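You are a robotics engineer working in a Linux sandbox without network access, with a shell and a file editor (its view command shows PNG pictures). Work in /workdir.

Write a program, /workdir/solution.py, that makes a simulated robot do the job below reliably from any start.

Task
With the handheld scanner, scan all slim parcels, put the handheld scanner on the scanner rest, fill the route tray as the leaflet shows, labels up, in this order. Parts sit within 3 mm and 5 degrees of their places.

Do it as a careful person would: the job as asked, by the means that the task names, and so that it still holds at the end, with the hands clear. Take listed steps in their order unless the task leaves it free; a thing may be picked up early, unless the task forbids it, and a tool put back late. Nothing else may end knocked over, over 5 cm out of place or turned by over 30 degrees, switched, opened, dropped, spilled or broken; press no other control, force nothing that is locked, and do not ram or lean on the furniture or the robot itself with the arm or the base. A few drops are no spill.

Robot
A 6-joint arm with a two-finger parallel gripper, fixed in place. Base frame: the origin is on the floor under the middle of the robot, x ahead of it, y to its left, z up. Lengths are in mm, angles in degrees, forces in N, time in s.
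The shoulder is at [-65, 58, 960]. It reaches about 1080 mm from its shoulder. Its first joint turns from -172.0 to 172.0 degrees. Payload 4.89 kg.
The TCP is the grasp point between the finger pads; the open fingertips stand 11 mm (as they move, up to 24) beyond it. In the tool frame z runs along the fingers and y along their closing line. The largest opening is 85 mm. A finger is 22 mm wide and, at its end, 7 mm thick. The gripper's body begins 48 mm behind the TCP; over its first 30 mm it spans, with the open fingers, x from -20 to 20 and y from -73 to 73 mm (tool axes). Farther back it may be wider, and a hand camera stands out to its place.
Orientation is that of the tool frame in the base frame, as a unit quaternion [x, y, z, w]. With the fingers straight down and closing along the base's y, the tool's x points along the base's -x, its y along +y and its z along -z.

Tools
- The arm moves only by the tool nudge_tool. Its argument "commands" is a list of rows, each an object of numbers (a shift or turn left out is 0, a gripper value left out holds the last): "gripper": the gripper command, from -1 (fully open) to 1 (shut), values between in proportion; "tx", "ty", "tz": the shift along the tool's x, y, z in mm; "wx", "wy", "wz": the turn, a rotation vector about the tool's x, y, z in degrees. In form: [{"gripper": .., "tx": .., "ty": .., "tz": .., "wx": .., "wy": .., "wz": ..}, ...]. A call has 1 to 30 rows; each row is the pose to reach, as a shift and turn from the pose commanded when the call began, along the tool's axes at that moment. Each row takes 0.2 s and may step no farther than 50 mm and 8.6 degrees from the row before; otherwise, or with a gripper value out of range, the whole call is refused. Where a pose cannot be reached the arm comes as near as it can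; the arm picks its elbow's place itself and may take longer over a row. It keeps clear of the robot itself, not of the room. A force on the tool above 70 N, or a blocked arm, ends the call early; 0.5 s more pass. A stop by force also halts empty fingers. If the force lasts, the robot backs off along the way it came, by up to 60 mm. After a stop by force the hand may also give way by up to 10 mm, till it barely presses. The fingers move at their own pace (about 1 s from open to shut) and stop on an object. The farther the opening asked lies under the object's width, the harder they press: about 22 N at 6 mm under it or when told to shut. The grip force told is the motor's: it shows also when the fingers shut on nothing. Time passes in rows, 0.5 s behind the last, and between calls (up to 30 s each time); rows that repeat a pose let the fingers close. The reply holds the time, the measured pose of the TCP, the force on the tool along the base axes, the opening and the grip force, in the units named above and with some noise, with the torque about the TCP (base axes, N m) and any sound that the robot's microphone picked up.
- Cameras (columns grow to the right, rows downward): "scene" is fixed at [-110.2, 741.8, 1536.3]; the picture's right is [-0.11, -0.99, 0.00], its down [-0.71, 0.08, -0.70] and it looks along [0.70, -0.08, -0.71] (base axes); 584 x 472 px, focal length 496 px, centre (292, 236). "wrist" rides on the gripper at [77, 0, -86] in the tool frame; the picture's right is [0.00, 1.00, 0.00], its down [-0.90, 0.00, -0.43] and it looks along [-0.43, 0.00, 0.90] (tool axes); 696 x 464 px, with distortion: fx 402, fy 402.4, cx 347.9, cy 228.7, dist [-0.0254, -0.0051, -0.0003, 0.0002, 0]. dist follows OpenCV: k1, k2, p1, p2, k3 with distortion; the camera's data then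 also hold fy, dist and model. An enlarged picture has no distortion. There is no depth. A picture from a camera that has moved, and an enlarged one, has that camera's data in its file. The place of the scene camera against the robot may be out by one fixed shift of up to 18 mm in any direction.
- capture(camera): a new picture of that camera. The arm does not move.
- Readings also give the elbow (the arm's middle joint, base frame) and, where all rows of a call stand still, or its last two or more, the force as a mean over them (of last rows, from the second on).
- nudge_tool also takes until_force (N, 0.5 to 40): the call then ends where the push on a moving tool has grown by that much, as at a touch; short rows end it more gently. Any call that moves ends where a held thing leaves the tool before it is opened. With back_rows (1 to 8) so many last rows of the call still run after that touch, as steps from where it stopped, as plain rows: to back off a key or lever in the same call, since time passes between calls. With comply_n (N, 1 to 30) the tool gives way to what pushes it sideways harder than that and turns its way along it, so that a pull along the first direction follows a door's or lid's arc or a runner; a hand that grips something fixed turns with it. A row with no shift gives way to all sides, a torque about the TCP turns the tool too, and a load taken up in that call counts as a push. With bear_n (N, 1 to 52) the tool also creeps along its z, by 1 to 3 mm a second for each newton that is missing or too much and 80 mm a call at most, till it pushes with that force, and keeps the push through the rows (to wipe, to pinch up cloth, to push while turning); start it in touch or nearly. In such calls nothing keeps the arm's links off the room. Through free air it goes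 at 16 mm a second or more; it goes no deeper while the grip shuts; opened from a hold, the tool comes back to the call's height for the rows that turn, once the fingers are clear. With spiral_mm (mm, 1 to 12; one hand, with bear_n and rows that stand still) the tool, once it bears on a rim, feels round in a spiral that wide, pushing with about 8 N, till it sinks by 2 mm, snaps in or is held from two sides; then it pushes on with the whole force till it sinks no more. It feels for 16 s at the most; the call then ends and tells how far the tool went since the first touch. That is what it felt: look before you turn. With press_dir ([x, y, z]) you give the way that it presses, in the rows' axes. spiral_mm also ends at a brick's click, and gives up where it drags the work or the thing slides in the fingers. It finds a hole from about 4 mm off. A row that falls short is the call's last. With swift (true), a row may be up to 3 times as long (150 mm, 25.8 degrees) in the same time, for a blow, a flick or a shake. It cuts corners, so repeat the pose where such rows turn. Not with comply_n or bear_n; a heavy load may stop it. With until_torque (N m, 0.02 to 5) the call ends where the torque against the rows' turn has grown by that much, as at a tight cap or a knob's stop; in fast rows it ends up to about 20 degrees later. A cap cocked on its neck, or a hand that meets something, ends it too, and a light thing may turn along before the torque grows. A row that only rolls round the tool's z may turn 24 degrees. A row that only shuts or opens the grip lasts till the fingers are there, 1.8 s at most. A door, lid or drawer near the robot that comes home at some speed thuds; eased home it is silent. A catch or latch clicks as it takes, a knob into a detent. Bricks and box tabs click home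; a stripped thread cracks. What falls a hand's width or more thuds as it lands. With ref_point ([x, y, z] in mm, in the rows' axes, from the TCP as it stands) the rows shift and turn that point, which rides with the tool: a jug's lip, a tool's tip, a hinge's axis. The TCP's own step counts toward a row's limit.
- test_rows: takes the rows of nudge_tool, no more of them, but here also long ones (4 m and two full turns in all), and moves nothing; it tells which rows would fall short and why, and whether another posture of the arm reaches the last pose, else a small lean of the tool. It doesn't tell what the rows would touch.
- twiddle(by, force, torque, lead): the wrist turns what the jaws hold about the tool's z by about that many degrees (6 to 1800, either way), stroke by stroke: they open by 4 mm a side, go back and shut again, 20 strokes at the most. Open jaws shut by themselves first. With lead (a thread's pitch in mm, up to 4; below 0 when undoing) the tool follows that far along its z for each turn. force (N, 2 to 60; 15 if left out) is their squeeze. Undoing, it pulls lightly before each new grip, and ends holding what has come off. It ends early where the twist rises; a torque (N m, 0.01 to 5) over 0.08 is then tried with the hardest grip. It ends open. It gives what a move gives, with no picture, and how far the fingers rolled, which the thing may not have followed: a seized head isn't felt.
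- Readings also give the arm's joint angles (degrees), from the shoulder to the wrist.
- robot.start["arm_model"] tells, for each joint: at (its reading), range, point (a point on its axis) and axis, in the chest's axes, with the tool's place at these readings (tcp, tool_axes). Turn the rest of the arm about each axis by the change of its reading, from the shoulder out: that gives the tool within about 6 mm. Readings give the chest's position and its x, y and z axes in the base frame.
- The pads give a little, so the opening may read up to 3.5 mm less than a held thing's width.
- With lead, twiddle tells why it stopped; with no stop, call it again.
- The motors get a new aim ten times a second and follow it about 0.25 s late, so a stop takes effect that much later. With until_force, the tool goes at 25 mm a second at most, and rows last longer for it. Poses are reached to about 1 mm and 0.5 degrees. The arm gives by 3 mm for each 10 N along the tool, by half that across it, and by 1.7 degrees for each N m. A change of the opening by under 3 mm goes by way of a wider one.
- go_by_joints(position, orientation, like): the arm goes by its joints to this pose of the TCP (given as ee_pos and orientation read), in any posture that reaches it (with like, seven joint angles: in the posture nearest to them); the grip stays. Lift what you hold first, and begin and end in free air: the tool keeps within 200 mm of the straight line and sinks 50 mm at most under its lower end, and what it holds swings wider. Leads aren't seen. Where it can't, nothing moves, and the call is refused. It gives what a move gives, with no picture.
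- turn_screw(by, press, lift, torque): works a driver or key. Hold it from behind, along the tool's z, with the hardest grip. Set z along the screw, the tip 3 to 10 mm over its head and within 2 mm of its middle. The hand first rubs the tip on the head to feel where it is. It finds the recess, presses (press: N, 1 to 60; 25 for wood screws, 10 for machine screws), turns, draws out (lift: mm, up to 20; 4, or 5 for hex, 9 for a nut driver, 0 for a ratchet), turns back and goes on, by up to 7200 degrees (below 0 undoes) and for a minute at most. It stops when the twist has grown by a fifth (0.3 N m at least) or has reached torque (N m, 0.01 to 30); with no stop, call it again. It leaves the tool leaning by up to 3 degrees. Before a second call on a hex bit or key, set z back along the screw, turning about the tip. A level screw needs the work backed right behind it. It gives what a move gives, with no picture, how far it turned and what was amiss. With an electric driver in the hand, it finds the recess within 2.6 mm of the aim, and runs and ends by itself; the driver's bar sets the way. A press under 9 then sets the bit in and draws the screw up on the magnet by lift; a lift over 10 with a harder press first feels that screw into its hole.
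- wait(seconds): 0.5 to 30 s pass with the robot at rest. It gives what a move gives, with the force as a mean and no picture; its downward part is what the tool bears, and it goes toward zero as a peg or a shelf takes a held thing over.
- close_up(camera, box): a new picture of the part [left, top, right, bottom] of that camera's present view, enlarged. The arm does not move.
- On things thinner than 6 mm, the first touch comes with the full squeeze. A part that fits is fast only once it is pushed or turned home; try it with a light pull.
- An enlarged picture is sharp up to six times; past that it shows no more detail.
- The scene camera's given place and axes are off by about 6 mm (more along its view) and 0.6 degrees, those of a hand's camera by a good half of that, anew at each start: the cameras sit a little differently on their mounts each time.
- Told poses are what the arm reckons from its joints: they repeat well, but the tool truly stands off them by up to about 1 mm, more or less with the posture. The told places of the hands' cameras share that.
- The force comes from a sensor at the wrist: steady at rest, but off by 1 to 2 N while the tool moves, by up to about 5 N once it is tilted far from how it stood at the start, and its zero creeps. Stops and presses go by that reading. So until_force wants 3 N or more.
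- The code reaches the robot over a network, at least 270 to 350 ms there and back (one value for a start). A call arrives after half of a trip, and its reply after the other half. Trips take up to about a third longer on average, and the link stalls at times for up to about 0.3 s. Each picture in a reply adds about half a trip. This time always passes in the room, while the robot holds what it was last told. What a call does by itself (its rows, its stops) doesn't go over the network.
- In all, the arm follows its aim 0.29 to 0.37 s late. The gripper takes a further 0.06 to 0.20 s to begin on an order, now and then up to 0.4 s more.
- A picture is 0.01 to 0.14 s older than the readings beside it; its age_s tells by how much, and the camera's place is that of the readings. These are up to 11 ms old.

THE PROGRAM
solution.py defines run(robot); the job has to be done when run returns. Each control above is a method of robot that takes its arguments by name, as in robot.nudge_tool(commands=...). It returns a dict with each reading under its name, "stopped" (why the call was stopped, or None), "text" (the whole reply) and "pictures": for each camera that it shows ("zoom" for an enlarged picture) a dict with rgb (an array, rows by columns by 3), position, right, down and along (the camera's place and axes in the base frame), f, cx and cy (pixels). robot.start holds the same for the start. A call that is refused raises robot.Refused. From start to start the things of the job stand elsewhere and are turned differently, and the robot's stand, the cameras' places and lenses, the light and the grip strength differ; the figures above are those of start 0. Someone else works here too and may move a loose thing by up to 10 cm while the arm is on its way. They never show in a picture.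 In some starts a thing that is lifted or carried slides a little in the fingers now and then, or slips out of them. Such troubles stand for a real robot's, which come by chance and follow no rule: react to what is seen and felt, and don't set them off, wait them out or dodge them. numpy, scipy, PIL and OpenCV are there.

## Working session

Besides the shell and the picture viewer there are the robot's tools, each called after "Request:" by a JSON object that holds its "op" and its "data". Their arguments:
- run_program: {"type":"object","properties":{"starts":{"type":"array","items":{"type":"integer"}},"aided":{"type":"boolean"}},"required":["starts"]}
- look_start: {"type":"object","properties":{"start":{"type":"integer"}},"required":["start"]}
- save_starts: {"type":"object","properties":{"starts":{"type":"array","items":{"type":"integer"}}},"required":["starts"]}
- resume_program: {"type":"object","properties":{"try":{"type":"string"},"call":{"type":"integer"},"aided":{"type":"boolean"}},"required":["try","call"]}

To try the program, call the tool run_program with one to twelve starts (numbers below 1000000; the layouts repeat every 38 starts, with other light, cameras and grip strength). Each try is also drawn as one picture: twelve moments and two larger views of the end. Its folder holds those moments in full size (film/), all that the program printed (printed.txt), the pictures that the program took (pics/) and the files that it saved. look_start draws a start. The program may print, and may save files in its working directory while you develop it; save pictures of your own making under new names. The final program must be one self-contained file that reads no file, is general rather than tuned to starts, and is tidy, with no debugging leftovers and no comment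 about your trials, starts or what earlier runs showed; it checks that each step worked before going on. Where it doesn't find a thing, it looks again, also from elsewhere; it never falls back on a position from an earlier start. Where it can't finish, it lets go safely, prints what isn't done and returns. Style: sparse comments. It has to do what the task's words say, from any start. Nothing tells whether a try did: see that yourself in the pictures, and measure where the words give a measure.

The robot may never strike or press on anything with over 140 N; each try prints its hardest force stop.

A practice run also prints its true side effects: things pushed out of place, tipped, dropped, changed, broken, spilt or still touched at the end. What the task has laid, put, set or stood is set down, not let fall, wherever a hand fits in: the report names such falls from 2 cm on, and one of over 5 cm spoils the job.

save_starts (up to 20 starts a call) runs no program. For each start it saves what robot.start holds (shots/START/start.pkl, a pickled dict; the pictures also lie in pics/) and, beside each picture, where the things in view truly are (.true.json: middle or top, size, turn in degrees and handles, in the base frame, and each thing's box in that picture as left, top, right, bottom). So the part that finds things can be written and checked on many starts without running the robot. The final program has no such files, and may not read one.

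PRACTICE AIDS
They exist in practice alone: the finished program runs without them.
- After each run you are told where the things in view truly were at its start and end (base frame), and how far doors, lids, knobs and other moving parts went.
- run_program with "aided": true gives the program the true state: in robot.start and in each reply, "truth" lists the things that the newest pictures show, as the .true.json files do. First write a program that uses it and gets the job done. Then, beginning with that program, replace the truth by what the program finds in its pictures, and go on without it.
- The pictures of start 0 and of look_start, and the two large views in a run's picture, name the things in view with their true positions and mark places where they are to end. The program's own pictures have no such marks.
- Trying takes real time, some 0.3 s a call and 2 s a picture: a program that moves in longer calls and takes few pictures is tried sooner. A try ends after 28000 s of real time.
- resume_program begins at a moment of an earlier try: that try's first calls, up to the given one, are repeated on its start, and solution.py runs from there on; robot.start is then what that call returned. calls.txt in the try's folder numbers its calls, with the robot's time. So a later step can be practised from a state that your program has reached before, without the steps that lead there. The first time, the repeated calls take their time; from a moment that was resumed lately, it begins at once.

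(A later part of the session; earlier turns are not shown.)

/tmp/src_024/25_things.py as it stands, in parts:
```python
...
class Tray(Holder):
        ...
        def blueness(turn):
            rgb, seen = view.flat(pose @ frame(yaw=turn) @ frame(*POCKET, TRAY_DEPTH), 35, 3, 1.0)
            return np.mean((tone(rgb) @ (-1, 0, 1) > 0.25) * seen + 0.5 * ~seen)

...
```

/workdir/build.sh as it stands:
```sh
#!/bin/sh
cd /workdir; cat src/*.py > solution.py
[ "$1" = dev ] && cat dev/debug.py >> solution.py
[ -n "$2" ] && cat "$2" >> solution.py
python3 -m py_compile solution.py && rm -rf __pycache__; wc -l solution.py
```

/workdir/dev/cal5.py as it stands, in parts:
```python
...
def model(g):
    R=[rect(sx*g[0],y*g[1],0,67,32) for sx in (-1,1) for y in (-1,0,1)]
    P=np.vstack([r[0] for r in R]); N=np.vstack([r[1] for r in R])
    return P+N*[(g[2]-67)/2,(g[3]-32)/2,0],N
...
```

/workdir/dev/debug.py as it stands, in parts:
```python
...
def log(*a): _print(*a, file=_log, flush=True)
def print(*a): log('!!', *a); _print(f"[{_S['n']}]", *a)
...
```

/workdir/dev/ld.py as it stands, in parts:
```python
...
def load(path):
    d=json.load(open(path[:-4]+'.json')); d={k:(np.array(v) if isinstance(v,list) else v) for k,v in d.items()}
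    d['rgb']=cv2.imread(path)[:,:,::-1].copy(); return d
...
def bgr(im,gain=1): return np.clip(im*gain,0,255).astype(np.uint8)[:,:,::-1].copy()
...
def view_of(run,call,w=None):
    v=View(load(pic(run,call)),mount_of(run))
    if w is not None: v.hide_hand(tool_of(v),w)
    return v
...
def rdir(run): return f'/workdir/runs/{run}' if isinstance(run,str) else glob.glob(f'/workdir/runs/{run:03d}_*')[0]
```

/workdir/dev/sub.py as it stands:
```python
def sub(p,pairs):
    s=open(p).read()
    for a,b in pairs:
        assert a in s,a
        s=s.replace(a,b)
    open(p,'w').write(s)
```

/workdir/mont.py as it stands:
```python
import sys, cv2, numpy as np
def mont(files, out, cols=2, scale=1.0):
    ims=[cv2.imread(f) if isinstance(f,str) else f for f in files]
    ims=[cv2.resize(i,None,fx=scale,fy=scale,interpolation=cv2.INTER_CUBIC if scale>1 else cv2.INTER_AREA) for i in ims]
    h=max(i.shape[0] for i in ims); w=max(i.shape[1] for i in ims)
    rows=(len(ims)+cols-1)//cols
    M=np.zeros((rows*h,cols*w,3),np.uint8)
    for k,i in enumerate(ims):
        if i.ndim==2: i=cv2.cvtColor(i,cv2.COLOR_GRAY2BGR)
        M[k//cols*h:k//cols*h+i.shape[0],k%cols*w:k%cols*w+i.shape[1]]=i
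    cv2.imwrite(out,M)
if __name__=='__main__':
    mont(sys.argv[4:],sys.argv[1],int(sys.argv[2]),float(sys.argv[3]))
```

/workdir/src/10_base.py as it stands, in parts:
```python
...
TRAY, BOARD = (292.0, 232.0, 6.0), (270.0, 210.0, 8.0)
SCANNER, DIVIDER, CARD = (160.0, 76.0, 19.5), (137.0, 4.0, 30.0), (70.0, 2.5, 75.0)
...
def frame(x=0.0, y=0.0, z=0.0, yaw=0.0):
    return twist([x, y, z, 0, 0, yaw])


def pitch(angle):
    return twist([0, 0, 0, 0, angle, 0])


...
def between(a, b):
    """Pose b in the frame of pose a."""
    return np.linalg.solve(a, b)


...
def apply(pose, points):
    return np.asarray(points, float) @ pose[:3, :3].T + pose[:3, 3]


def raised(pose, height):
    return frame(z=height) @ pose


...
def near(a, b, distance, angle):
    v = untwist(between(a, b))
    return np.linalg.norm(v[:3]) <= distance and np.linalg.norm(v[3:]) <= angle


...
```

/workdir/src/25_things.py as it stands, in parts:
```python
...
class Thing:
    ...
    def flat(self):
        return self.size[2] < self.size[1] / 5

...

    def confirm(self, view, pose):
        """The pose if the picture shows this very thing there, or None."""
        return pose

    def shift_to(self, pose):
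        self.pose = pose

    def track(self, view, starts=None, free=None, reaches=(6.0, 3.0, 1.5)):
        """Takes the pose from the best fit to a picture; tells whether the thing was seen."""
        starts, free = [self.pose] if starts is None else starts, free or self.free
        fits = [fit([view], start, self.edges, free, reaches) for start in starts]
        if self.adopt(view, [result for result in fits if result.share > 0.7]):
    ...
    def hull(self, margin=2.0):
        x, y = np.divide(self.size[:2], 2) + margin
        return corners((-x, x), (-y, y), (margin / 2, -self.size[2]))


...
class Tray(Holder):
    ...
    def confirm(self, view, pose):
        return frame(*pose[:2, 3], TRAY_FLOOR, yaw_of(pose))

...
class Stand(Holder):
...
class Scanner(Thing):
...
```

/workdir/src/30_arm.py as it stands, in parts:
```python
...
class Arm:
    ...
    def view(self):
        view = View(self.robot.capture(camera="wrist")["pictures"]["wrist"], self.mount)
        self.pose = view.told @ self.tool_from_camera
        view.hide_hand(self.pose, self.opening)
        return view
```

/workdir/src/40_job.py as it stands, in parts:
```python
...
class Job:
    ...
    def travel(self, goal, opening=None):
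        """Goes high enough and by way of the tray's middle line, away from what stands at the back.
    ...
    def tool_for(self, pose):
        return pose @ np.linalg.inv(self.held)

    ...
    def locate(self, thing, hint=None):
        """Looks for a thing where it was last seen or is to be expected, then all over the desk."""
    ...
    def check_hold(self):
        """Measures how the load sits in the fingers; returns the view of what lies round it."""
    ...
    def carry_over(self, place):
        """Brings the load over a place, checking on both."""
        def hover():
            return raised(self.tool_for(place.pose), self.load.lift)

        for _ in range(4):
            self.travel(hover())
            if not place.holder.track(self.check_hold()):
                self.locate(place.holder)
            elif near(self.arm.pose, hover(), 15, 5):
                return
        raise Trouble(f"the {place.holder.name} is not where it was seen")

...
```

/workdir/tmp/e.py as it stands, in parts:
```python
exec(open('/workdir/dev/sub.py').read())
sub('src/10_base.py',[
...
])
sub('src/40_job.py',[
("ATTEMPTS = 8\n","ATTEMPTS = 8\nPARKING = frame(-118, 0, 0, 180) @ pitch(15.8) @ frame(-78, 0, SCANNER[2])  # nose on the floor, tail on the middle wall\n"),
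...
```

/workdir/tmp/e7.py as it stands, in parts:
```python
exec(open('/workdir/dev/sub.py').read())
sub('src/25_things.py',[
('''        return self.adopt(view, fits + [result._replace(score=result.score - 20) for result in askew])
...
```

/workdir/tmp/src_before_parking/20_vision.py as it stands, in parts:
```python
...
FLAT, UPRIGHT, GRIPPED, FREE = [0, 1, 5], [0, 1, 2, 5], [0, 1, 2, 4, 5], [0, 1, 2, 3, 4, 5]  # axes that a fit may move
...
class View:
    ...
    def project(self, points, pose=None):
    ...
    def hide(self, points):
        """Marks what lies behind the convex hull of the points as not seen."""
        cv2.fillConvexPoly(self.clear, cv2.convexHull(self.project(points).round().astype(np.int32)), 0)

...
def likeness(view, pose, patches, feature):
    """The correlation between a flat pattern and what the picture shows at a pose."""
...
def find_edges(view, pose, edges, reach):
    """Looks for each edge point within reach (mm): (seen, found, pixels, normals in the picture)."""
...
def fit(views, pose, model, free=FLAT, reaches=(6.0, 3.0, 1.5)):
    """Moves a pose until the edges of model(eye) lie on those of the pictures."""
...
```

Request:
{"op": "run_program", "data": {"starts": [39,40,41,44,45,46], "aided": true}}

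```text
start 39: the program ran to its end; ended at 612 s after 289 calls; force stops 0; side effects: none; picture: runs/041_start39/film.png
truly, at the start (base frame, mm): handheld scanner middle [805.0, 125.0, 820.0], turned -50.0 degrees; scanner rest top [805.0, 125.0, 810.0], turned -50.0 degrees; slim parcel middle [350.0, 602.0, 783.0], turned -46.0 degrees; slim parcel middle [379.0, 830.0, 780.0], turned -51.0 degrees; slim parcel middle [415.0, 659.0, 785.0], turned 129.0 degrees; slim parcel middle [250.0, 716.0, 781.0], turned -52.0 degrees; slim parcel middle [479.0, 715.0, 782.0], turned -47.0 degrees; slim parcel middle [314.0, 773.0, 784.0], turned 134.0 degrees; white divider middle [660.0, 200.0, 774.0], turned -50.0 degrees; white divider middle [691.0, 225.0, 774.0], turned -50.0 degrees; white divider middle [721.0, 251.0, 774.0], turned -50.0 degrees; white divider middle [752.0, 277.0, 774.0], turned -50.0 degrees; orange route card middle [782.0, 302.0, 796.0], turned -50.0 degrees; blue route tray middle [594.0, 477.0, 768.0], turned -49.0 degrees; grey inbound tray middle [365.0, 716.0, 756.0], turned -49.0 degrees
truly, at the end (base frame, mm): handheld scanner middle [804.0, 126.0, 820.0], turned -50.0 degrees; scanner rest top [805.0, 125.0, 810.0], turned -50.0 degrees; slim parcel middle [350.0, 602.0, 783.0], turned -46.0 degrees; slim parcel middle [379.0, 830.0, 780.0], turned -51.0 degrees; slim parcel middle [415.0, 659.0, 785.0], turned 129.0 degrees; slim parcel middle [250.0, 716.0, 781.0], turned -52.0 degrees; slim parcel middle [479.0, 716.0, 782.0], turned -47.0 degrees; slim parcel middle [314.0, 773.0, 784.0], turned 134.0 degrees; white divider middle [660.0, 200.0, 774.0], turned -50.0 degrees; white divider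 middle [691.0, 225.0, 774.0], turned -50.0 degrees; white divider middle [721.0, 251.0, 774.0], turned -50.0 degrees; white divider middle [752.0, 277.0, 774.0], turned -50.0 degrees; orange route card middle [782.0, 302.0, 796.0], turned -50.0 degrees; front scan key middle [759.0, 88.0, 829.0], slid to -0.0 (shut 0.0, open 1.0); left scan key middle [789.0, 162.0, 820.0], slid to -0.0 (shut 0.0, open 1.0); right scan key middle [837.0, 105.0, 820.0], slid to -0.0 (shut 0.0, open 1.0)
truly, parts that move: front scan key slides from 0 (shut) to 1 (open) mm: -0 at the start, -0 to -0 on the way, -0 at the end; right scan key slides from 0 (shut) to 1 (open) mm: -0 at the start, -0 to 1.2 on the way, -0 at the end; left scan key slides from 0 (shut) to 1 (open) mm: -0 at the start, -0 to 1.2 on the way, -0 at the end; scanner power key slides from 0 (shut) to 1 (open) mm: -0 at the start, -0 to -0 on the way, -0 at the end
[59] scanner: DROPPED
[99] scanner: DROPPED
[140] scanner: DROPPED

start 40: the program ran to its end; ended at 1574 s after 704 calls; force stops 0; side effects: none; picture: runs/041_start40/film.png
truly, at the start (base frame, mm): handheld scanner middle [889.0, 64.0, 820.0], turned -47.0 degrees; scanner rest top [889.0, 65.0, 810.0], turned -47.0 degrees; slim parcel middle [386.0, 567.0, 783.0], turned -46.0 degrees; slim parcel middle [414.0, 794.0, 780.0], turned -51.0 degrees; slim parcel middle [450.0, 623.0, 785.0], turned 129.0 degrees; slim parcel middle [285.0, 681.0, 781.0], turned -52.0 degrees; slim parcel middle [515.0, 680.0, 782.0], turned -47.0 degrees; slim parcel middle [350.0, 737.0, 784.0], turned 134.0 degrees; white divider middle [740.0, 130.0, 774.0], turned -47.0 degrees; white divider middle [769.0, 158.0,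 774.0], turned -47.0 degrees; white divider middle [798.0, 185.0, 774.0], turned -47.0 degrees; white divider middle [827.0, 213.0, 774.0], turned -47.0 degrees; orange route card middle [856.0, 240.0, 796.0], turned -47.0 degrees; front scan key middle [846.0, 24.0, 829.0], slid to -0.0 (shut 0.0, open 1.0)
truly, at the end (base frame, mm): handheld scanner middle [595.0, 472.0, 785.0], turned -138.0 degrees; scanner rest top [889.0, 65.0, 810.0], turned -47.0 degrees; slim parcel middle [385.0, 567.0, 783.0], turned -45.0 degrees; slim parcel middle [414.0, 794.0, 780.0], turned -51.0 degrees; slim parcel middle [449.0, 625.0, 785.0], turned 130.0 degrees; slim parcel middle [285.0, 681.0, 781.0], turned -52.0 degrees; slim parcel middle [515.0, 680.0, 782.0], turned -47.0 degrees; slim parcel middle [350.0, 737.0, 784.0], turned 134.0 degrees; white divider middle [740.0, 130.0, 774.0], turned -47.0 degrees; white divider middle [769.0, 158.0, 774.0], turned -47.0 degrees; white divider middle [798.0, 185.0, 774.0], turned -47.0 degrees; white divider middle [827.0, 213.0, 774.0], turned -47.0 degrees; orange route card middle [856.0, 240.0, 796.0], turned -47.0 degrees; scanner power key middle [597.0, 414.0, 797.0], slid to -0.0 (shut 0.0, open 1.0); right scan key middle [575.0, 439.0, 789.0], slid to -0.0 (shut 0.0, open 1.0); left scan key middle [631.0, 488.0, 788.0], slid to -0.0 (shut 0.0, open 1.0)
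truly, parts that move: front scan key slides from 0 (shut) to 1 (open) mm: -0 at the start, -0 to -0 on the way, -0 at the end; left scan key slides from 0 (shut) to 1 (open) mm: -0 at the start, -0 to 1.3 on the way, -0 at the end; right scan key slides from 0 (shut) to 1 (open) mm: -0 at the start, -0 to 1.3 on the way, -0 at the end; scanner power key slides from 0 (shut) to 1 (open) mm: -0 at the start, -0 to -0 on the way, -0 at the end
[173] scanner: DROPPED
[234] scanner: DROPPED
[279] scanner: DROPPED
[293] scanner: the fingers did not get round it
[330] scanner: the fingers did not get round it
[394] scanner: the stand is not where it was seen
[444] scanner: the stand is not where it was seen
[494] scanner: the stand is not where it was seen
[544] scanner: the stand is not where it was seen
[594] scanner: the stand is not where it was seen
[644] scanner: the stand is not where it was seen
[694] scanner: the stand is not where it was seen
[694] Stopped: the scanner could not be put in its place. Not done: put the scanner on its rest; insert the dividers; insert the route card; put the parcels in the tray; check that the scanner is still on its rest.

start 41: the program ran to its end; ended at 663 s after 303 calls; force stops 0; side effects: none; picture: runs/041_start41/film.png
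truly, at the start (base frame, mm): handheld scanner middle [862.0, 167.0, 820.0], turned -47.0 degrees; scanner rest top [862.0, 168.0, 810.0], turned -47.0 degrees; slim parcel middle [386.0, 637.0, 783.0], turned -46.0 degrees; slim parcel middle [414.0, 865.0, 780.0], turned -51.0 degrees; slim parcel middle [450.0, 694.0, 785.0], turned 129.0 degrees; slim parcel middle [285.0, 751.0, 781.0], turned -52.0 degrees; slim parcel middle [515.0, 751.0, 782.0], turned -47.0 degrees; slim parcel middle [350.0, 808.0, 784.0], turned 134.0 degrees; white divider middle [714.0, 235.0, 774.0], turned -47.0 degrees; white divider middle [744.0, 263.0, 774.0], turned -47.0 degrees; white divider middle [773.0, 290.0, 774.0], turned -47.0 degrees; white divider middle [803.0, 317.0, 774.0], turned -47.0 degrees; orange route card middle [832.0, 344.0, 796.0], turned -47.0 degrees; grey inbound tray middle [400.0, 751.0, 756.0], turned -49.0 degrees
truly, at the end (base frame, mm): handheld scanner middle [862.0, 168.0, 820.0], turned -47.0 degrees; scanner rest top [862.0, 168.0, 810.0], turned -47.0 degrees; slim parcel middle [386.0, 637.0, 783.0], turned -46.0 degrees; slim parcel middle [414.0, 865.0, 780.0], turned -51.0 degrees; slim parcel middle [450.0, 694.0, 785.0], turned 129.0 degrees; slim parcel middle [285.0, 751.0, 781.0], turned -52.0 degrees; slim parcel middle [515.0, 751.0, 782.0], turned -47.0 degrees; slim parcel middle [350.0, 808.0, 784.0], turned 134.0 degrees; white divider middle [714.0, 235.0, 774.0], turned -47.0 degrees; white divider middle [744.0, 263.0, 774.0], turned -47.0 degrees; white divider middle [773.0, 290.0, 774.0], turned -47.0 degrees; white divider middle [803.0, 317.0, 774.0], turned -47.0 degrees; orange route card middle [832.0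, 344.0, 796.0], turned -47.0 degrees; front scan key middle [819.0, 128.0, 829.0], slid to -0.0 (shut 0.0, open 1.0); left scan key middle [846.0, 203.0, 820.0], slid to -0.0 (shut 0.0, open 1.0); wooden parts stand middle [814.0, 246.0, 780.0], turned -47.0 degrees
truly, parts that move: front scan key slides from 0 (shut) to 1 (open) mm: -0 at the start, -0 to -0 on the way, -0 at the end; left scan key slides from 0 (shut) to 1 (open) mm: -0 at the start, -0 to 1.2 on the way, -0 at the end; right scan key slides from 0 (shut) to 1 (open) mm: -0 at the start, -0 to 1.2 on the way, -0 at the end; scanner power key slides from 0 (shut) to 1 (open) mm: -0 at the start, -0 to -0 on the way, -0 at the end
[33] scanner: DROPPED
[142] scanner: DROPPED
[206] scanner: DROPPED

start 44: the program ran to its end; ended at 616 s after 305 calls; force stops 0; side effects: none; picture: runs/041_start44/film.png
truly, at the start (base frame, mm): handheld scanner middle [885.0, 38.0, 820.0], turned -55.0 degrees; scanner rest top [885.0, 38.0, 810.0], turned -55.0 degrees; slim parcel middle [386.0, 567.0, 783.0], turned -46.0 degrees; slim parcel middle [414.0, 794.0, 780.0], turned -51.0 degrees; slim parcel middle [450.0, 623.0, 785.0], turned 129.0 degrees; slim parcel middle [285.0, 681.0, 781.0], turned -52.0 degrees; slim parcel middle [515.0, 680.0, 782.0], turned -47.0 degrees; slim parcel middle [350.0, 737.0, 784.0], turned 134.0 degrees; white divider middle [746.0, 124.0, 774.0], turned -55.0 degrees; white divider middle [779.0, 147.0, 774.0], turned -55.0 degrees; white divider middle [812.0, 170.0, 774.0], turned -55.0 degrees; white divider middle [844.0, 193.0, 774.0], turned -55.0 degrees; orange route card middle [877.0, 216.0, 796.0], turned -55.0 degrees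; blue route tray middle [630.0, 441.0, 768.0], turned -49.0 degrees; grey inbound tray middle [400.0, 680.0, 756.0], turned -49.0 degrees
truly, at the end (base frame, mm): handheld scanner middle [885.0, 38.0, 820.0], turned -54.0 degrees; scanner rest top [885.0, 38.0, 810.0], turned -55.0 degrees; slim parcel middle [386.0, 567.0, 783.0], turned -46.0 degrees; slim parcel middle [414.0, 794.0, 780.0], turned -51.0 degrees; slim parcel middle [450.0, 623.0, 785.0], turned 129.0 degrees; slim parcel middle [285.0, 681.0, 781.0], turned -52.0 degrees; slim parcel middle [515.0, 680.0, 782.0], turned -47.0 degrees; slim parcel middle [350.0, 737.0, 784.0], turned 134.0 degrees; white divider middle [748.0, 121.0, 774.0], turned -55.0 degrees; white divider middle [780.0, 146.0, 774.0], turned -55.0 degrees; white divider middle [822.0, 155.0, 774.0], turned -55.0 degrees; white divider middle [863.0, 167.0, 774.0], turned -56.0 degrees; orange route card middle [877.0, 216.0, 796.0], turned -55.0 degrees; front scan key middle [837.0, 4.0, 829.0], slid to -0.0 (shut 0.0, open 1.0); left scan key middle [873.0, 75.0, 820.0], slid to -0.0 (shut 0.0, open 1.0); right scan key middle [916.0, 15.0, 820.0], slid to -0.0 (shut 0.0, open 1.0)
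truly, parts that move: front scan key slides from 0 (shut) to 1 (open) mm: -0 at the start, -0 to -0 on the way, -0 at the end; right scan key slides from 0 (shut) to 1 (open) mm: -0 at the start, -0 to 1.2 on the way, -0 at the end; scanner power key slides from 0 (shut) to 1 (open) mm: -0 at the start, -0 to -0 on the way, -0 at the end; left scan key slides from 0 (shut) to 1 (open) mm: -0 at the start, -0 to 1.2 on the way, -0 at the end
[32] scanner: DROPPED
[122] scanner: DROPPED
[208] scanner: DROPPED

start 45: the program ran to its end; ended at 1010 s after 449 calls; force stops 0; side effects: none; picture: runs/041_start45/film.png
truly, at the start (base frame, mm): handheld scanner middle [883.0, 95.0, 820.0], turned -59.0 degrees; scanner rest top [883.0, 95.0, 810.0], turned -59.0 degrees; slim parcel middle [421.0, 602.0, 783.0], turned -46.0 degrees; slim parcel middle [450.0, 829.0, 780.0], turned -51.0 degrees; slim parcel middle [486.0, 658.0, 785.0], turned 129.0 degrees; slim parcel middle [321.0, 716.0, 781.0], turned -52.0 degrees; slim parcel middle [550.0, 715.0, 782.0], turned -47.0 degrees; slim parcel middle [385.0, 773.0, 784.0], turned 134.0 degrees; white divider middle [752.0, 191.0, 774.0], turned -59.0 degrees; white divider middle [786.0, 211.0, 774.0], turned -59.0 degrees; white divider middle [820.0, 232.0, 774.0], turned -59.0 degrees; white divider middle [854.0, 253.0, 774.0], turned -59.0 degrees; orange route card middle [889.0, 274.0, 796.0], turned -59.0 degrees
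truly, at the end (base frame, mm): handheld scanner middle [884.0, 95.0, 820.0], turned -59.0 degrees; scanner rest top [884.0, 95.0, 810.0], turned -59.0 degrees; slim parcel middle [420.0, 602.0, 783.0], turned -46.0 degrees; slim parcel middle [450.0, 829.0, 780.0], turned -51.0 degrees; slim parcel middle [481.0, 661.0, 785.0], turned 128.0 degrees; slim parcel middle [321.0, 716.0, 781.0], turned -52.0 degrees; slim parcel middle [550.0, 716.0, 782.0], turned -47.0 degrees; slim parcel middle [385.0, 773.0, 784.0], turned 134.0 degrees; white divider middle [752.0, 191.0, 774.0], turned -59.0 degrees; white divider middle [786.0, 211.0, 774.0], turned -59.0 degrees; white divider middle [820.0, 232.0, 774.0], turned -59.0 degrees; white divider middle [855.0, 253.0, 774.0], turned -59.0 degrees; orange route card middle [889.0, 274.0, 796.0], turned -59.0 degrees; front scan key middle [833.0, 64.0, 829.0], slid to -0.0 (shut 0.0, open 1.0); left scan key middle [875.0, 133.0, 820.0], slid to -0.0 (shut 0.0, open 1.0); wooden parts stand middle [851.0, 181.0, 780.0], turned -59.0 degrees
truly, parts that move: front scan key slides from 0 (shut) to 1 (open) mm: -0 at the start, -0 to -0 on the way, -0 at the end; left scan key slides from 0 (shut) to 1 (open) mm: -0 at the start, -0 to 1.3 on the way, -0 at the end; right scan key slides from 0 (shut) to 1 (open) mm: -0 at the start, -0 to 1.3 on the way, -0 at the end; scanner power key slides from 0 (shut) to 1 (open) mm: -0 at the start, -0 to -0 on the way, -0 at the end
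[29] scanner: DROPPED
[52] scanner: the arm stopped short (stopped in row 21: the held thing left the tool; the commanded pose is now the measured one)
[69] scanner: DROPPED
[137] scanner: DROPPED
[145] scanner: it is not where it was seen
[187] scanner: the route tray is not where it was seen
[240] scanner: the arm stopped short (stopped in row 6: the held thing left the tool; the commanded pose is now the measured one)
[282] scanner: the route tray is not where it was seen
[309] scanner: the arm stopped short (stopped in row 21: the held thing left the tool; the commanded pose is now the measured one)

start 46: the program ran to its end; ended at 655 s after 307 calls; force stops 0; side effects: none; picture: runs/041_start46/film.png
truly, at the start (base frame, mm): handheld scanner middle [853.0, 126.0, 820.0], turned -54.0 degrees; scanner rest top [853.0, 127.0, 810.0], turned -54.0 degrees; slim parcel middle [350.0, 672.0, 783.0], turned -46.0 degrees; slim parcel middle [379.0, 900.0, 780.0], turned -51.0 degrees; slim parcel middle [415.0, 729.0, 785.0], turned 129.0 degrees; slim parcel middle [250.0, 787.0, 781.0], turned -52.0 degrees; slim parcel middle [480.0, 786.0, 782.0], turned -47.0 degrees; slim parcel middle [315.0, 843.0, 784.0], turned 134.0 degrees; white divider middle [713.0, 210.0, 774.0], turned -54.0 degrees; white divider middle [745.0, 234.0, 774.0], turned -54.0 degrees; white divider middle [778.0, 258.0, 774.0], turned -54.0 degrees; white divider middle [810.0, 281.0, 774.0], turned -54.0 degrees; orange route card middle [842.0, 305.0, 796.0], turned -54.0 degrees; blue route tray middle [594.0, 547.0, 768.0], turned -49.0 degrees; grey inbound tray middle [365.0, 786.0, 756.0], turned -49.0 degrees
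truly, at the end (base frame, mm): handheld scanner middle [853.0, 127.0, 820.0], turned -54.0 degrees; scanner rest top [853.0, 127.0, 810.0], turned -54.0 degrees; slim parcel middle [350.0, 672.0, 783.0], turned -46.0 degrees; slim parcel middle [379.0, 900.0, 780.0], turned -51.0 degrees; slim parcel middle [413.0, 731.0, 785.0], turned 130.0 degrees; slim parcel middle [250.0, 787.0, 781.0], turned -52.0 degrees; slim parcel middle [480.0, 787.0, 782.0], turned -46.0 degrees; slim parcel middle [315.0, 843.0, 784.0], turned 134.0 degrees; white divider middle [713.0, 210.0, 774.0], turned -54.0 degrees; white divider middle [745.0, 234.0, 774.0], turned -54.0 degrees; white divider middle [778.0, 258.0, 774.0], turned -54.0 degrees; white divider middle [810.0, 281.0, 774.0], turned -54.0 degrees; orange route card middle [842.0, 305.0, 796.0], turned -54.0 degrees; front scan key middle [806.0, 92.0, 829.0], slid to -0.0 (shut 0.0, open 1.0); left scan key middle [841.0, 164.0, 820.0], slid to -0.0 (shut 0.0, open 1.0); wooden parts stand middle [813.0, 209.0, 780.0], turned -54.0 degrees
truly, parts that move: front scan key slides from 0 (shut) to 1 (open) mm: -0 at the start, -0 to -0 on the way, -0 at the end; left scan key slides from 0 (shut) to 1 (open) mm: -0 at the start, -0 to 1.3 on the way, -0 at the end; right scan key slides from 0 (shut) to 1 (open) mm: -0 at the start, -0 to 1.3 on the way, -0 at the end; scanner power key slides from 0 (shut) to 1 (open) mm: -0 at the start, -0 to -0 on the way, -0 at the end
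[29] scanner: the arm stopped short (stopped in row 6: the held thing left the tool; the commanded pose is now the measured one)
[118] scanner: the arm stopped short (stopped in row 8: the held thing left the tool; the commanded pose is now the measured one)
[210] scanner: DROPPED
[228] scanner: DROPPED
```

```bash
cd /workdir; ./lg 041_start40 276 372 | cut -c1-200
```

```text
 [277] track scanner ok d=[ 0.14 -0. -0.1 0. 0.03 -0.01] share=1.00 n=64 at [361.86 594.06 974.17 131.07]
 [277 t=545] aim_at: M-05 -> M-05
 DROP scanner row 4/13 at [-194.23 -56.26 182.01] up [-0.61 0. 0.79]
!! scanner: DROPPED
 [280] shut w=0.0 f=32.9
 [283] track scanner ok d=[ 1.37 -3.19 9.14 2.89 1.1 4.12] share=0.77 n=101 at [525.28 473.94 795.94 -14.44]
 [283 t=560] choose: scanner grip [-14. 0. -2.59] z [ 0. 0. -1.] x -1.0 place [-48.26 -0. 40. -24.74 0. 178.29]
 [286] feel step 5.0 left [ 0.41 0.11 -0.08] F=[-0.1 0.1 -0.2] w=85.2
 [287] track route tray ok d=[ 0.08 0.3 0. 0. -0. 0.07] share=0.81 n=194 at [626.06 437.94 756. -48.52]
 [287] track scanner ok d=[ 0.25 -0.06 -0.53 0. 0. -0.05] share=0.75 n=100 at [525.63 473.91 795.37 -14.42]
 [291] feel step 5.0 left [0.26 0.29 0.01] F=[-0.5 0.3 0. ] w=85.2
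 [292] track scanner FAIL d=[ 0.18 -0.17 0. -0. -0. -0.04] share=0.60 n=67 at [525.75 473.7 795.32 -14.45]
!! scanner: the fingers did not get round it
 [295] track route tray ok d=[-0.25 -0.43 0. 0. -0. -0.06] share=0.88 n=515 at [625.58 437.84 756. -48.57]
 [297] track scanner ok d=[-0.22 -0.36 0.6 0. -0. 0.02] share=0.75 n=100 at [525. 473.53 795.98 -14.45]
 [297 t=593] choose: scanner grip [-14. -0. -2.59] z [-0. 0. -1.] x 1.0 place [-48.26 -0. 40. -24.74 0. 178.29]
 [301] feel step 5.0 left [ 0.38 -0.09 0.08] F=[-0.4 -0.2 -0.3] w=85.2
 [302] track route tray ok d=[-0.29 0.29 0. 0. -0. 0. ] share=0.59 n=162 at [625.6 438.25 756. -48.57]
 [302] track scanner ok d=[-0.45 0. -0.63 0. 0. 0.04] share=0.75 n=100 at [524.47 474.12 795.47 -14.42]
 [306] feel step 5.0 left [-0.28 -0.12 -0.49] F=[-0.5 -0.4 0.1] w=85.2
 [307] track scanner ok d=[-0.07 -0.03 -0. -0. 0. 0.03] share=0.86 n=92 at [524.39 474.1 795.48 -14.39]
 [308] shut w=74.8 f=43.8
 [310] track scanner ok d=[ 0.46 -0.73 0.01 -0. 0.14 0.03] share=0.76 n=72 at [524.58 474.35 845.6 -14.61]
 [313] feel step 5.0 left [-0.09 -0.38 -0.46] F=[-1. -0.1 -2.5] w=74.8
 [314] track scanner ok d=[ 0.11 0.02 -0.08 0. -0.07 0. ] share=0.88 n=86 at [592.97 474.28 845.4 131.08]
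 [314] track route tray ok d=[ 0.97 0.26 0. 0. -0. 0.29] share=0.50 n=68 at [626.44 437.7 756. -48.28]
 [316] feel step 5.0 left [ 0.13 0.02 -0.2 ] F=[-1.3 0.4 -2.3] w=74.8
 [317 t=638] STOP row 6: touch F=[-0.9 -0.4 -2.8] at [603.8 462.2 797.9] w=74.8
 [317] feel step 2.0 left [-5.11 5.93 29.68] F=[-0.9 -0.4 -2.8] w=74.8
 [320] track route tray ok d=[-0.07 -0.49 0. 0. -0. -0.23] share=0.44 n=232 at [626.03 437.42 756. -48.51]
 [320] track scanner ok d=[-0.06 -0.15 -1.21 0.15 -2.07 0.3 ] share=0.77 n=101 at [594.42 473.38 794.85 131.74]
 [320 t=642] sits: scanner True [-0.06 -0.15 -1.21 0.15 -2.07 0.3 ]
 [320 t=642] choose: scanner grip [-14. 0. -2.59] z [ 0. 0. -1.] x -1.0 place [ 90. -17. 71.5 0. 0. 90. ]
 [324] feel step 5.0 left [-0.33 0.35 -0.23] F=[-0.8 0.8 0.6] w=85.2
 [325] track route tray ok d=[-0.37 0.3 0. 0. -0. -0.06] share=0.66 n=268 at [626. 437.9 756. -48.57]
 [325] track scanner ok d=[ 0.57 -0.02 -0.36 0. -0. 0.02] share=0.75 n=100 at [594.14 474.25 794.36 131.71]
 [328] feel step 5.0 left [ 0.2 -0.14 -0.17] F=[-0.8 0.1 0.3] w=85.2
 [329] track scanner FAIL d=[ 0.39 -0.12 0. -0. 0. 0.18] share=0.60 n=66 at [593.97 474.6 794.27 131.89]
!! scanner: the fingers did not get round it
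 [332] track route tray ok d=[ 0.06 -0.44 0. 0. -0. -0.03] share=0.89 n=549 at [625.7 437.56 756. -48.59]
 [334] track scanner ok d=[-0.19 0. 0.84 0. 0. 0.17] share=0.75 n=100 at [593.86 473.94 795.22 131.85]
 [334 t=672] choose: scanner grip [-14. -0. -2.59] z [-0. 0. -1.] x 1.0 place [ 90. -17. 71.5 0. 0. 90. ]
 [337] feel step 5.0 left [ 0.61 0.16 -0.1 ] F=[-0.8 0.1 0.4] w=85.2
 [338] track route tray ok d=[ 0.16 0.08 0. 0. -0. 0.02] share=0.50 n=283 at [625.87 437.5 756. -48.57]
 [338] track scanner ok d=[-0.51 0.04 -0.21 -0. -0. -0.15] share=0.75 n=101 at [594.34 473.42 795.14 131.72]
 [342] feel step 5.0 left [-0.2 -0.01 -0.04] F=[-1. 0.3 0.5] w=85.2
 [343] track scanner ok d=[-0.2 -0.11 0. -0. -0. -0. ] share=0.79 n=97 at [594.55 473.35 795.19 131.72]
 [344] shut w=74.8 f=44.0
 [346] track scanner ok d=[-0.17 -0.69 -0.59 0. 0.06 0. ] share=0.81 n=89 at [594.73 473.15 844.41 131.73]
 [349] track scanner ok d=[ 0.1 -0.01 -0.01 0. 0.07 0. ] share=0.86 n=91 at [888.89 66.74 879.3 43.75]
 [358] track stand ok d=[ 0.14 -0.85 0. 0. -0. -0.19] share=1.00 n=77 at [838.88 141.49 758. -46.62]
 [361] track scanner ok d=[-0.02 -0. 0.08 -0. 0.06 0. ] share=0.88 n=92 at [888.78 65.48 879.25 43.42]
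 [370] track stand ok d=[-0.24 0.26 0. 0. -0. 0.01] share=1.00 n=80 at [838.89 141.85 758. -46.61]
```

```bash
cd /workdir && ./lg 041_start45 135 205 | cut -c1-200
```

```text
 [135] track scanner ok d=[ 0.34 0.03 -3.66 0. -3.58 0.03] share=1.00 n=64 at [480.83 673.38 985.08 101.11]
 [135 t=305] aim_at: K-22 -> K-22
 DROP scanner row 3/12 at [-195.49 -2.73 196.95] up [-0.6 -0. 0.8]
!! scanner: DROPPED
 [138] shut w=0.0 f=25.4
 [142] track scanner ok d=[ -1.48 -11.97 18.98 10.06 15.74 6.62] share=0.81 n=100 at [536.07 552.62 822.09 -50.54]
 [142 t=322] choose: scanner grip [-14. 0. -2.59] z [ 0. 0. -1.] x -1.0 place [-48.26 -0. 40. -24.74 0. 178.29]
 [145] track scanner FAIL d=[ 2.08 3.95 -6.56 0. 0. 1.92] share=0.46 n=73 at [538.8 554.72 814.95 -48.69]
!! scanner: it is not where it was seen
 [147] track scanner ok d=[ -4.44 5.23 14.16 0.61 -24.29 9.06] share=1.00 n=118 at [547.76 545.28 806.06 130.94]
 [147 t=344] choose: scanner grip [-14. 0. -2.59] z [ 0. 0. -1.] x -1.0 place [-48.26 -0. 40. -24.74 0. 178.29]
 [150] feel step 5.0 left [-0.34 0.62 0.56] F=[ 0.6 0.3 -1. ] w=85.2
 [151] track route tray ok d=[-1.11 -0.22 0. 0. -0. -0.05] share=0.73 n=255 at [659.36 474.93 756. -48.78]
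 [151] track scanner ok d=[ 0.08 0.05 -0.35 -0. 0. -0.11] share=1.00 n=118 at [546.75 546.2 805.78 130.79]
 [155] feel step 5.0 left [ 0.17 -0.16 0.33] F=[-0.4 -0.9 -0.6] w=85.2
 [156] track scanner ok d=[ 0.05 0.17 -0. 0. -0. -0.02] share=0.90 n=77 at [546.59 546.13 805.8 130.78]
 [157] shut w=74.0 f=33.0
 [159] track scanner ok d=[-0.31 -0.29 0.19 0.01 0.44 -0.13] share=1.00 n=68 at [545.99 545.73 855.77 130.58]
 [161] feel step 5.0 left [ 0.34 0.43 -0.47] F=[-0.3 -0.2 -2.4] w=74.0
 [162] track scanner ok d=[-0. -0. -0.02 0. 0.03 -0. ] share=1.00 n=68 at [627.41 510.94 845.92 131.28]
 [162] track route tray FAIL d=[ 1.72 0.72 0. 0. -0. -0.15] share=0.33 n=90 at [661.03 474.11 756. -48.93]
 [166] track route tray ok d=[ 0.76 1.48 0. 0. -0. 0.08] share=0.80 n=60 at [660.97 475.34 756. -48.71]
 [168] feel step 5.0 left [-0.24 -0.34 0.03] F=[-0.5 -0.3 -2.7] w=74.0
 [169] track scanner ok d=[ 0.06 -0. 0. -0. -0.01 -0. ] share=1.00 n=68 at [628.57 510.83 846.15 131.17]
 [169] track route tray FAIL d=[ 1.8 -0.77 0. 0. -0. -0.3 ] share=0.33 n=83 at [661.58 473.48 756. -49.01]
 [173] track route tray ok d=[ 0.08 -0.08 0. 0. -0. -0.03] share=0.83 n=62 at [660.97 475.23 756. -48.73]
 [175] feel step 5.0 left [ 0.62 -0.79 0.61] F=[-0.7 0.3 -2.8] w=74.0
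 [176] track scanner ok d=[ 0.05 -0. 0. 0. 0.01 -0.01] share=1.00 n=68 at [628.99 510.17 846.44 131.25]
 [176] track route tray FAIL d=[ 0.65 -0.76 0. 0. -0. -0.34] share=0.33 n=74 at [660.83 474.24 756. -49.07]
 [180] track route tray ok d=[-0.03 -0.23 0. 0. -0. 0.01] share=0.67 n=61 at [660.78 475.1 756. -48.72]
 [182] feel step 5.0 left [ 0.38 -0.72 -0.1 ] F=[-0.3 0.3 -2.7] w=74.0
 [183] track scanner ok d=[ 0.08 0. -0.01 0. -0.02 0. ] share=1.00 n=68 at [628.57 510.23 845.85 131.34]
 [183] track route tray FAIL d=[ 1.72 -0.46 0. 0. -0. -0.29] share=0.33 n=79 at [661.57 473.5 756. -49.01]
 [187] track route tray ok d=[ 1.03 0.16 0. 0. -0. -0.05] share=0.50 n=60 at [661.58 474.43 756. -48.77]
!! scanner: the route tray is not where it was seen
 [188] shut w=74.0 f=32.4
 [189] track scanner ok d=[-0. 0.03 0.03 0. 0.01 0.02] share=1.00 n=68 at [ 633.45 450.61 1098.13 41.02]
 [191] feel step 5.0 left [-0.22 0.07 0.19] F=[-0.9 0.3 -3. ] w=74.0
 [192] track scanner ok d=[ 0.81 -0.06 -3.34 0. 2.95 -0.17] share=1.00 n=73 at [629.51 510. 842.55 131.05]
 [192] track route tray FAIL d=[-0.15 -0.56 0. 0. -0. -0.27] share=0.33 n=76 at [661.06 474.17 756. -49.04]
 [196] track route tray ok d=[-0.68 -0.11 0. 0. -0. 0.02] share=0.67 n=61 at [661.05 474.87 756. -48.75]
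 [198] feel step 5.0 left [0.96 0.02 0.28] F=[-1. 0.4 -2.3] w=74.0
 [199] track scanner ok d=[ 0.04 -0. -0. -0. 0.02 -0.01] share=1.00 n=73 at [629.51 510.42 846.31 131.28]
 [199] track route tray ok d=[ 0.8 -0.92 0. 0. -0. 0. ] share=0.67 n=91 at [660.88 473.67 756. -48.75]
 [201] feel step 5.0 left [-0.41 -0.46 0.06] F=[-0.5 0.1 -2.6] w=74.0
 [202 t=484] STOP row 7: touch F=[-1.1 0.4 -0.6] at [638.8 498.4 799. ] w=74.0
 [202] feel step 2.0 left [-4.89 5.5 27.64] F=[-1.1 0.4 -0.6] w=74.0
 [205] track route tray ok d=[ 1.55 -0.25 0. 0. -0. 0.12] share=0.52 n=216 at [661.71 472.34 756. -48.63]
 [205] track scanner ok d=[ 0.98 0.57 -1.4 -0.25 -1.19 0.08] share=1.00 n=118 at [629.02 508.6 794.39 131.52]
 [205 t=488] sits: scanner True [ 0.98 0.57 -1.4 -0.25 -1.19 0.08]
 [205 t=488] choose: scanner grip [10.24 0. 1.11] z [ 0.57 -0. -0.82] x 0.8 place [-48.26 -0. 40. -24.74 0. 178.29]
```

```bash
cd /workdir && sed -n 30,60p dev/ld.py; cat > tmp/a.py <<'EOF'
exec(open('/workdir/dev/ld.py').read())
ims=[]
def show(v,T,model):
    e=model(between(T,v.pose)[:3,3]); seen,found,pix,ac=find_edges(v,T,e,3.0)
    im=bgr(v.rgb); im[v.clear==0]//=2
    p=v.project(apply(T,e.points)); miss=np.abs(((p-pix)*ac).sum(1))
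    for u,s,f,m in zip(p,seen,found,miss):
        if s: cv2.circle(im,(int(round(u[0])),int(round(u[1]))),1,(0,255,0) if f and m<1.3 else (0,0,255),-1)
    return im
for run,call,w,T,S,held in (('040_start38',41,85,frame(625.99,578.5,756,-48.75),frame(594.89,613.1,795.13,131.23)@pitch(14.8),0),('041_start45',162,74,frame(660.97,475.2,756,-48.72),frame(627.41,510.94,845.92,131.28)@pitch(15.8),1),
   ('041_start40',349,74,None,frame(888.89,66.74,879.3,43.75),1),('041_start40',283,85,frame(626,438,756,-48.55),frame(525.28,473.94,795.94,-14.44),2)):
    v=view_of(run,call,w); t=Tray('t',TRAY); s=Scanner('s',SCANNER)
    if held==1: v.hide(apply(S,s.hull()))
    elif held==0: t.parts[s]=between(T,S)
    if T is None: t=Stand('s',BOARD); T=frame(838.88,141.49,758,-46.62)
    ims.append(show(v,T,t.edges) if held<2 else show(v,S,s.edges))
cv2.imwrite('tmp/m.png',np.vstack([np.hstack(ims[:2]),np.hstack(ims[2:])]))
EOF
python3 tmp/a.py
```

```text
    import re
    l=[l for l in open(rdir(run)+'/log.txt') if 'calibrate_camera' in l][0]
    return twist([float(x) for x in re.findall(r': \[(.*?)\]',l)[0].split()])
def view_of(run,call,w=None):
    v=View(load(pic(run,call)),mount_of(run))
    if w is not None: v.hide_hand(tool_of(v),w)
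    return v
def marks(v,pose,model,reach=1.5,s=1,gain=1):
    e=model(between(pose,v.pose)[:3,3]); seen,found,px,ac=find_edges(v,pose,e,reach)
    u=v.project(apply(pose,e.points)); r=np.abs(((u-px)*ac).sum(1))
    im=bgr(v.rgb,gain); im[v.clear==0]=im[v.clear==0]*0.6; im=cv2.resize(im,None,fx=s,fy=s,interpolation=cv2.INTER_CUBIC)
    for a,se,fo,rr in zip(u,seen,found,r):
        if se: cv2.circle(im,tuple(np.round((a+.5)*s-.5).astype(int)),1,(0,255,0) if fo and rr<.8 else (0,255,255) if fo else (0,0,255),-1)
    return im
def rdir(run): return f'/workdir/runs/{run}' if isinstance(run,str) else glob.glob(f'/workdir/runs/{run:03d}_*')[0]
```

View /workdir/tmp/m.png

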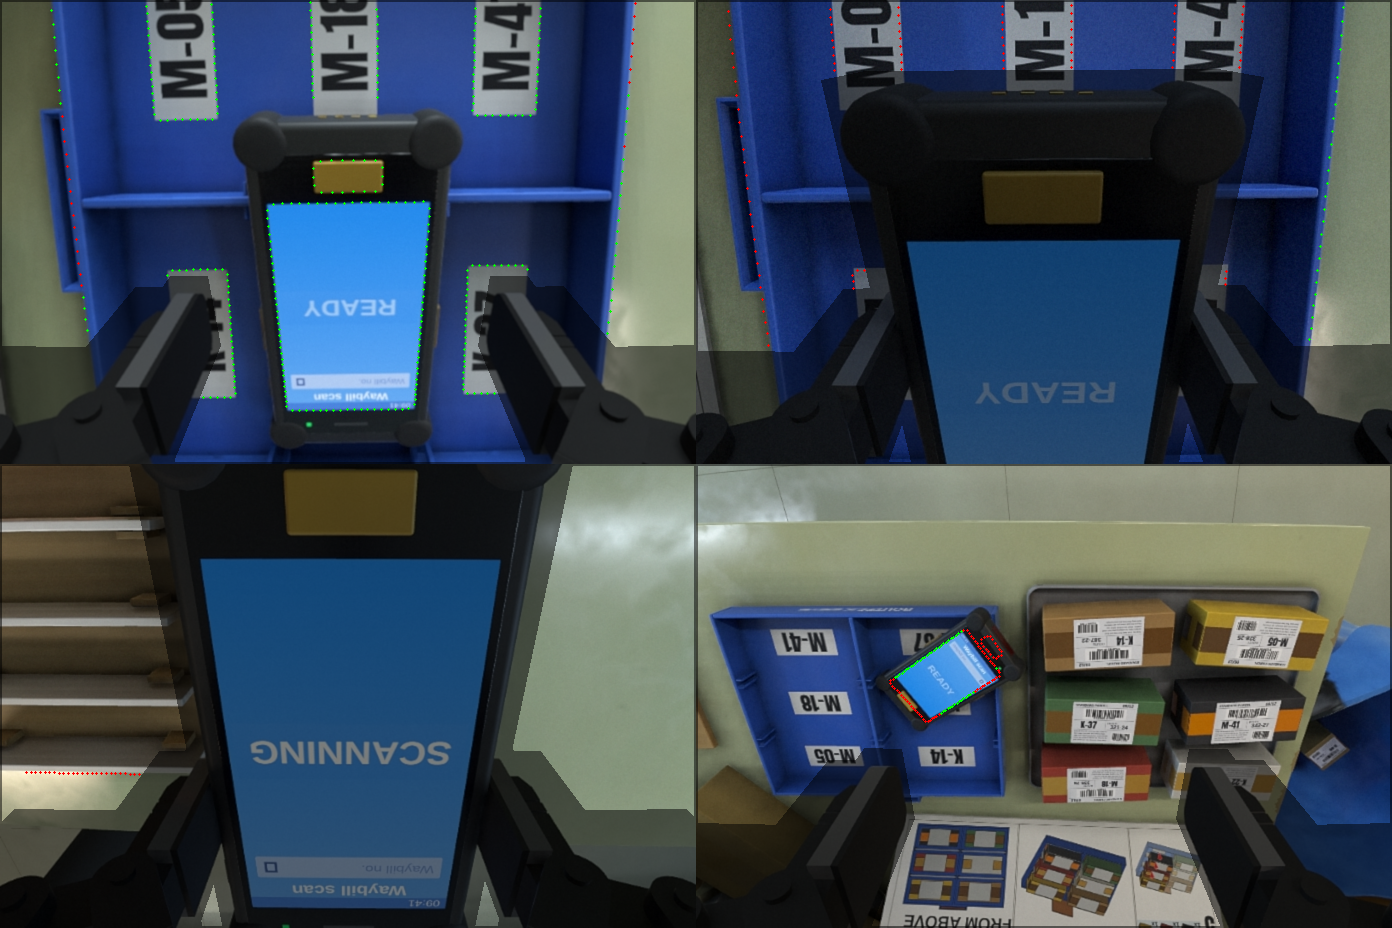

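```bash
cd /workdir && python3 - <<'EOF'
exec(open('dev/sub.py').read())
sub('src/25_things.py',[('''    def confirm(self, view, pose):
        screen, seen = view.flat(pose, 44, 26, 2.0)
        alike = all(likeness(view, pose, self.pattern, feature) > 0.55 for feature in (tone, blueness))
        return pose if alike and seen.any() and np.median(blueness(screen[seen])) > 0.4 else None
''','''    def confirm(self, view, pose):
        """Checks the screen and turns the frame so that the yellow key lies at the tail."""
        def key_seen(way):
            rgb, seen = view.flat(way @ frame(-59, 0, 1.5), 3, 9, 1.0)
            return np.mean((blueness(rgb)[..., 0] < -0.3) * seen + 0.5 * ~seen)

        pose = max((pose, pose @ frame(5.2, yaw=180)), key=key_seen)
        screen, seen = view.flat(pose, 44, 26, 2.0)
        alike = key_seen(pose) > 0.3 and all(likeness(view, pose, self.pattern, feature) > 0.55 for feature in (tone, blueness))
        return pose if alike and seen.any() and np.median(blueness(screen[seen])) > 0.4 else None
''')])
sub('src/40_job.py',[('pitch(15.8)','pitch(14.7)'),('''        """Brings the load over a place, checking on both."""
        def hover():
            return raised(self.tool_for(place.pose), self.load.lift)

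        for _ in range(4):
            self.travel(hover())
            if not place.holder.track(self.check_hold()):
                self.locate(place.holder)
            elif near(self.arm.pose, hover(), 15, 5):
                return
''','''        """Brings the load over a place, checking on both; a holder that the load hides is measured from higher up."""
        def hover():
            return raised(self.tool_for(place.pose), self.load.lift)

        unmoved = False
        for _ in range(4):
            expected = place.pose
            self.travel(hover())
            if not (place.holder.track(self.check_hold()) or unmoved):
                self.locate(place.holder)
                unmoved = near(expected, place.pose, 4, 2)
            elif near(self.arm.pose, hover(), 15, 5):
                return
''')])
EOF
cat > tmp/a.py <<'EOF'
exec(open('/workdir/dev/ld.py').read())
import re
# all scanner sightings of runs 040, 041: how yellow is the key where it is seen?
for run in sorted(glob.glob('runs/04[01]_*')):
    run=run.split('/')[1]; out=[]
    for l in open(rdir(run)+'/log.txt'):
        m=re.match(r'\s*\[(\d+)\] track scanner ok .* share=(\S+) n=(\d+) at \[(.*)\]',l)
        if not m: continue
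        call=int(m[1]); p=[float(x) for x in m[4].split()]
        try: v=view_of(run,call)
        except Exception: continue
        s=Scanner('s',SCANNER)
        fits=[fit([v],frame(*p)@pitch(a),s.edges,FREE,(6,3,1.5)) for a in (0,15,50)]
        f=max(fits,key=lambda f:f.score)
        if f.share<.7: continue
        r=[]
        for way in (f.pose,f.pose@frame(5.2,yaw=180)):
            rgb,seen=v.flat(way@frame(-59,0,1.5),3,9,1.0); r.append(np.median(blueness(rgb)[seen]) if seen.mean()>.5 else np.nan)
        out.append(r)
        if len(out)>25: break
    o=np.array(out); print(run,len(o),'key',np.nanmin(o[:,0]).round(2),np.nanmax(o[:,0]).round(2),'nose',np.nanmin(o[:,1]).round(2),np.nanmax(o[:,1]).round(2))
EOF
python3 tmp/a.py
```

```text
040_start38 26 key -0.98 -0.84 nose -0.43 0.15
040_start43 26 key -0.83 -0.69 nose -0.07 0.23
041_start39 26 key -1.01 -0.84 nose -0.18 0.14
041_start40 26 key -0.95 -0.73 nose -0.05 0.13
041_start41 26 key -0.89 -0.78 nose -0.01 0.21
041_start44 26 key -0.87 -0.64 nose -0.1 0.27
041_start45 26 key -0.91 -0.7 nose -0.14 0.18
041_start46 26 key -0.85 -0.69 nose -0.1 0.22
```

```bash
cd /workdir && sed -i 's/\[\.\.\., 0\] < -0.3) \* seen/[..., 0] < -0.45) * seen/' src/25_things.py && grep -n "0.45) \* seen" src/25_things.py && ./build.sh dev && cat dev/check.py
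```

```text
189:            return np.mean((blueness(rgb)[..., 0] < -0.45) * seen + 0.5 * ~seen)
1430 solution.py
# summary of a batch from logs: hitches and seat errors
import glob,re,sys,numpy as np
for D in sorted(glob.glob('/workdir/runs/'+sys.argv[1])):
    L=open(D+'/log.txt').read().split('\n'); last={}; low=[]
    for l in L:
        m=re.search(r'sits: (.*?) (True|False) \[(.*?)\]',l)
        if m: last[m[1]]=(m[2],np.array(m[3].split(),float))
        m=re.search(r'\[(\d+)\] track (.*?) (ok|FAIL) d=.* share=(\S+) n=(\d+)',l)
        if m and (m[3]=='FAIL' or float(m[4])<.6): low.append(f'{m[1]}:{m[2].replace("parcel ","")}{"!" if m[3]=="FAIL" else ""}={m[4]}')
    reads=[l.split('aim_at: ')[1] for l in L if 'aim_at' in l]
    print(D.split('/')[-1],'parts',len(last),'bad',[k for k,v in last.items() if v[0]!='True'],'reads',sum(r.split(' -> ')[0]==r.split(' -> ')[1] for r in reads),'/',len(reads),'max xy %.1f'%max([np.hypot(*v[1][:2]) for k,v in last.items() if 'parcel' in k] or [0]))
    print('    ',' '.join(low[:14]))
```

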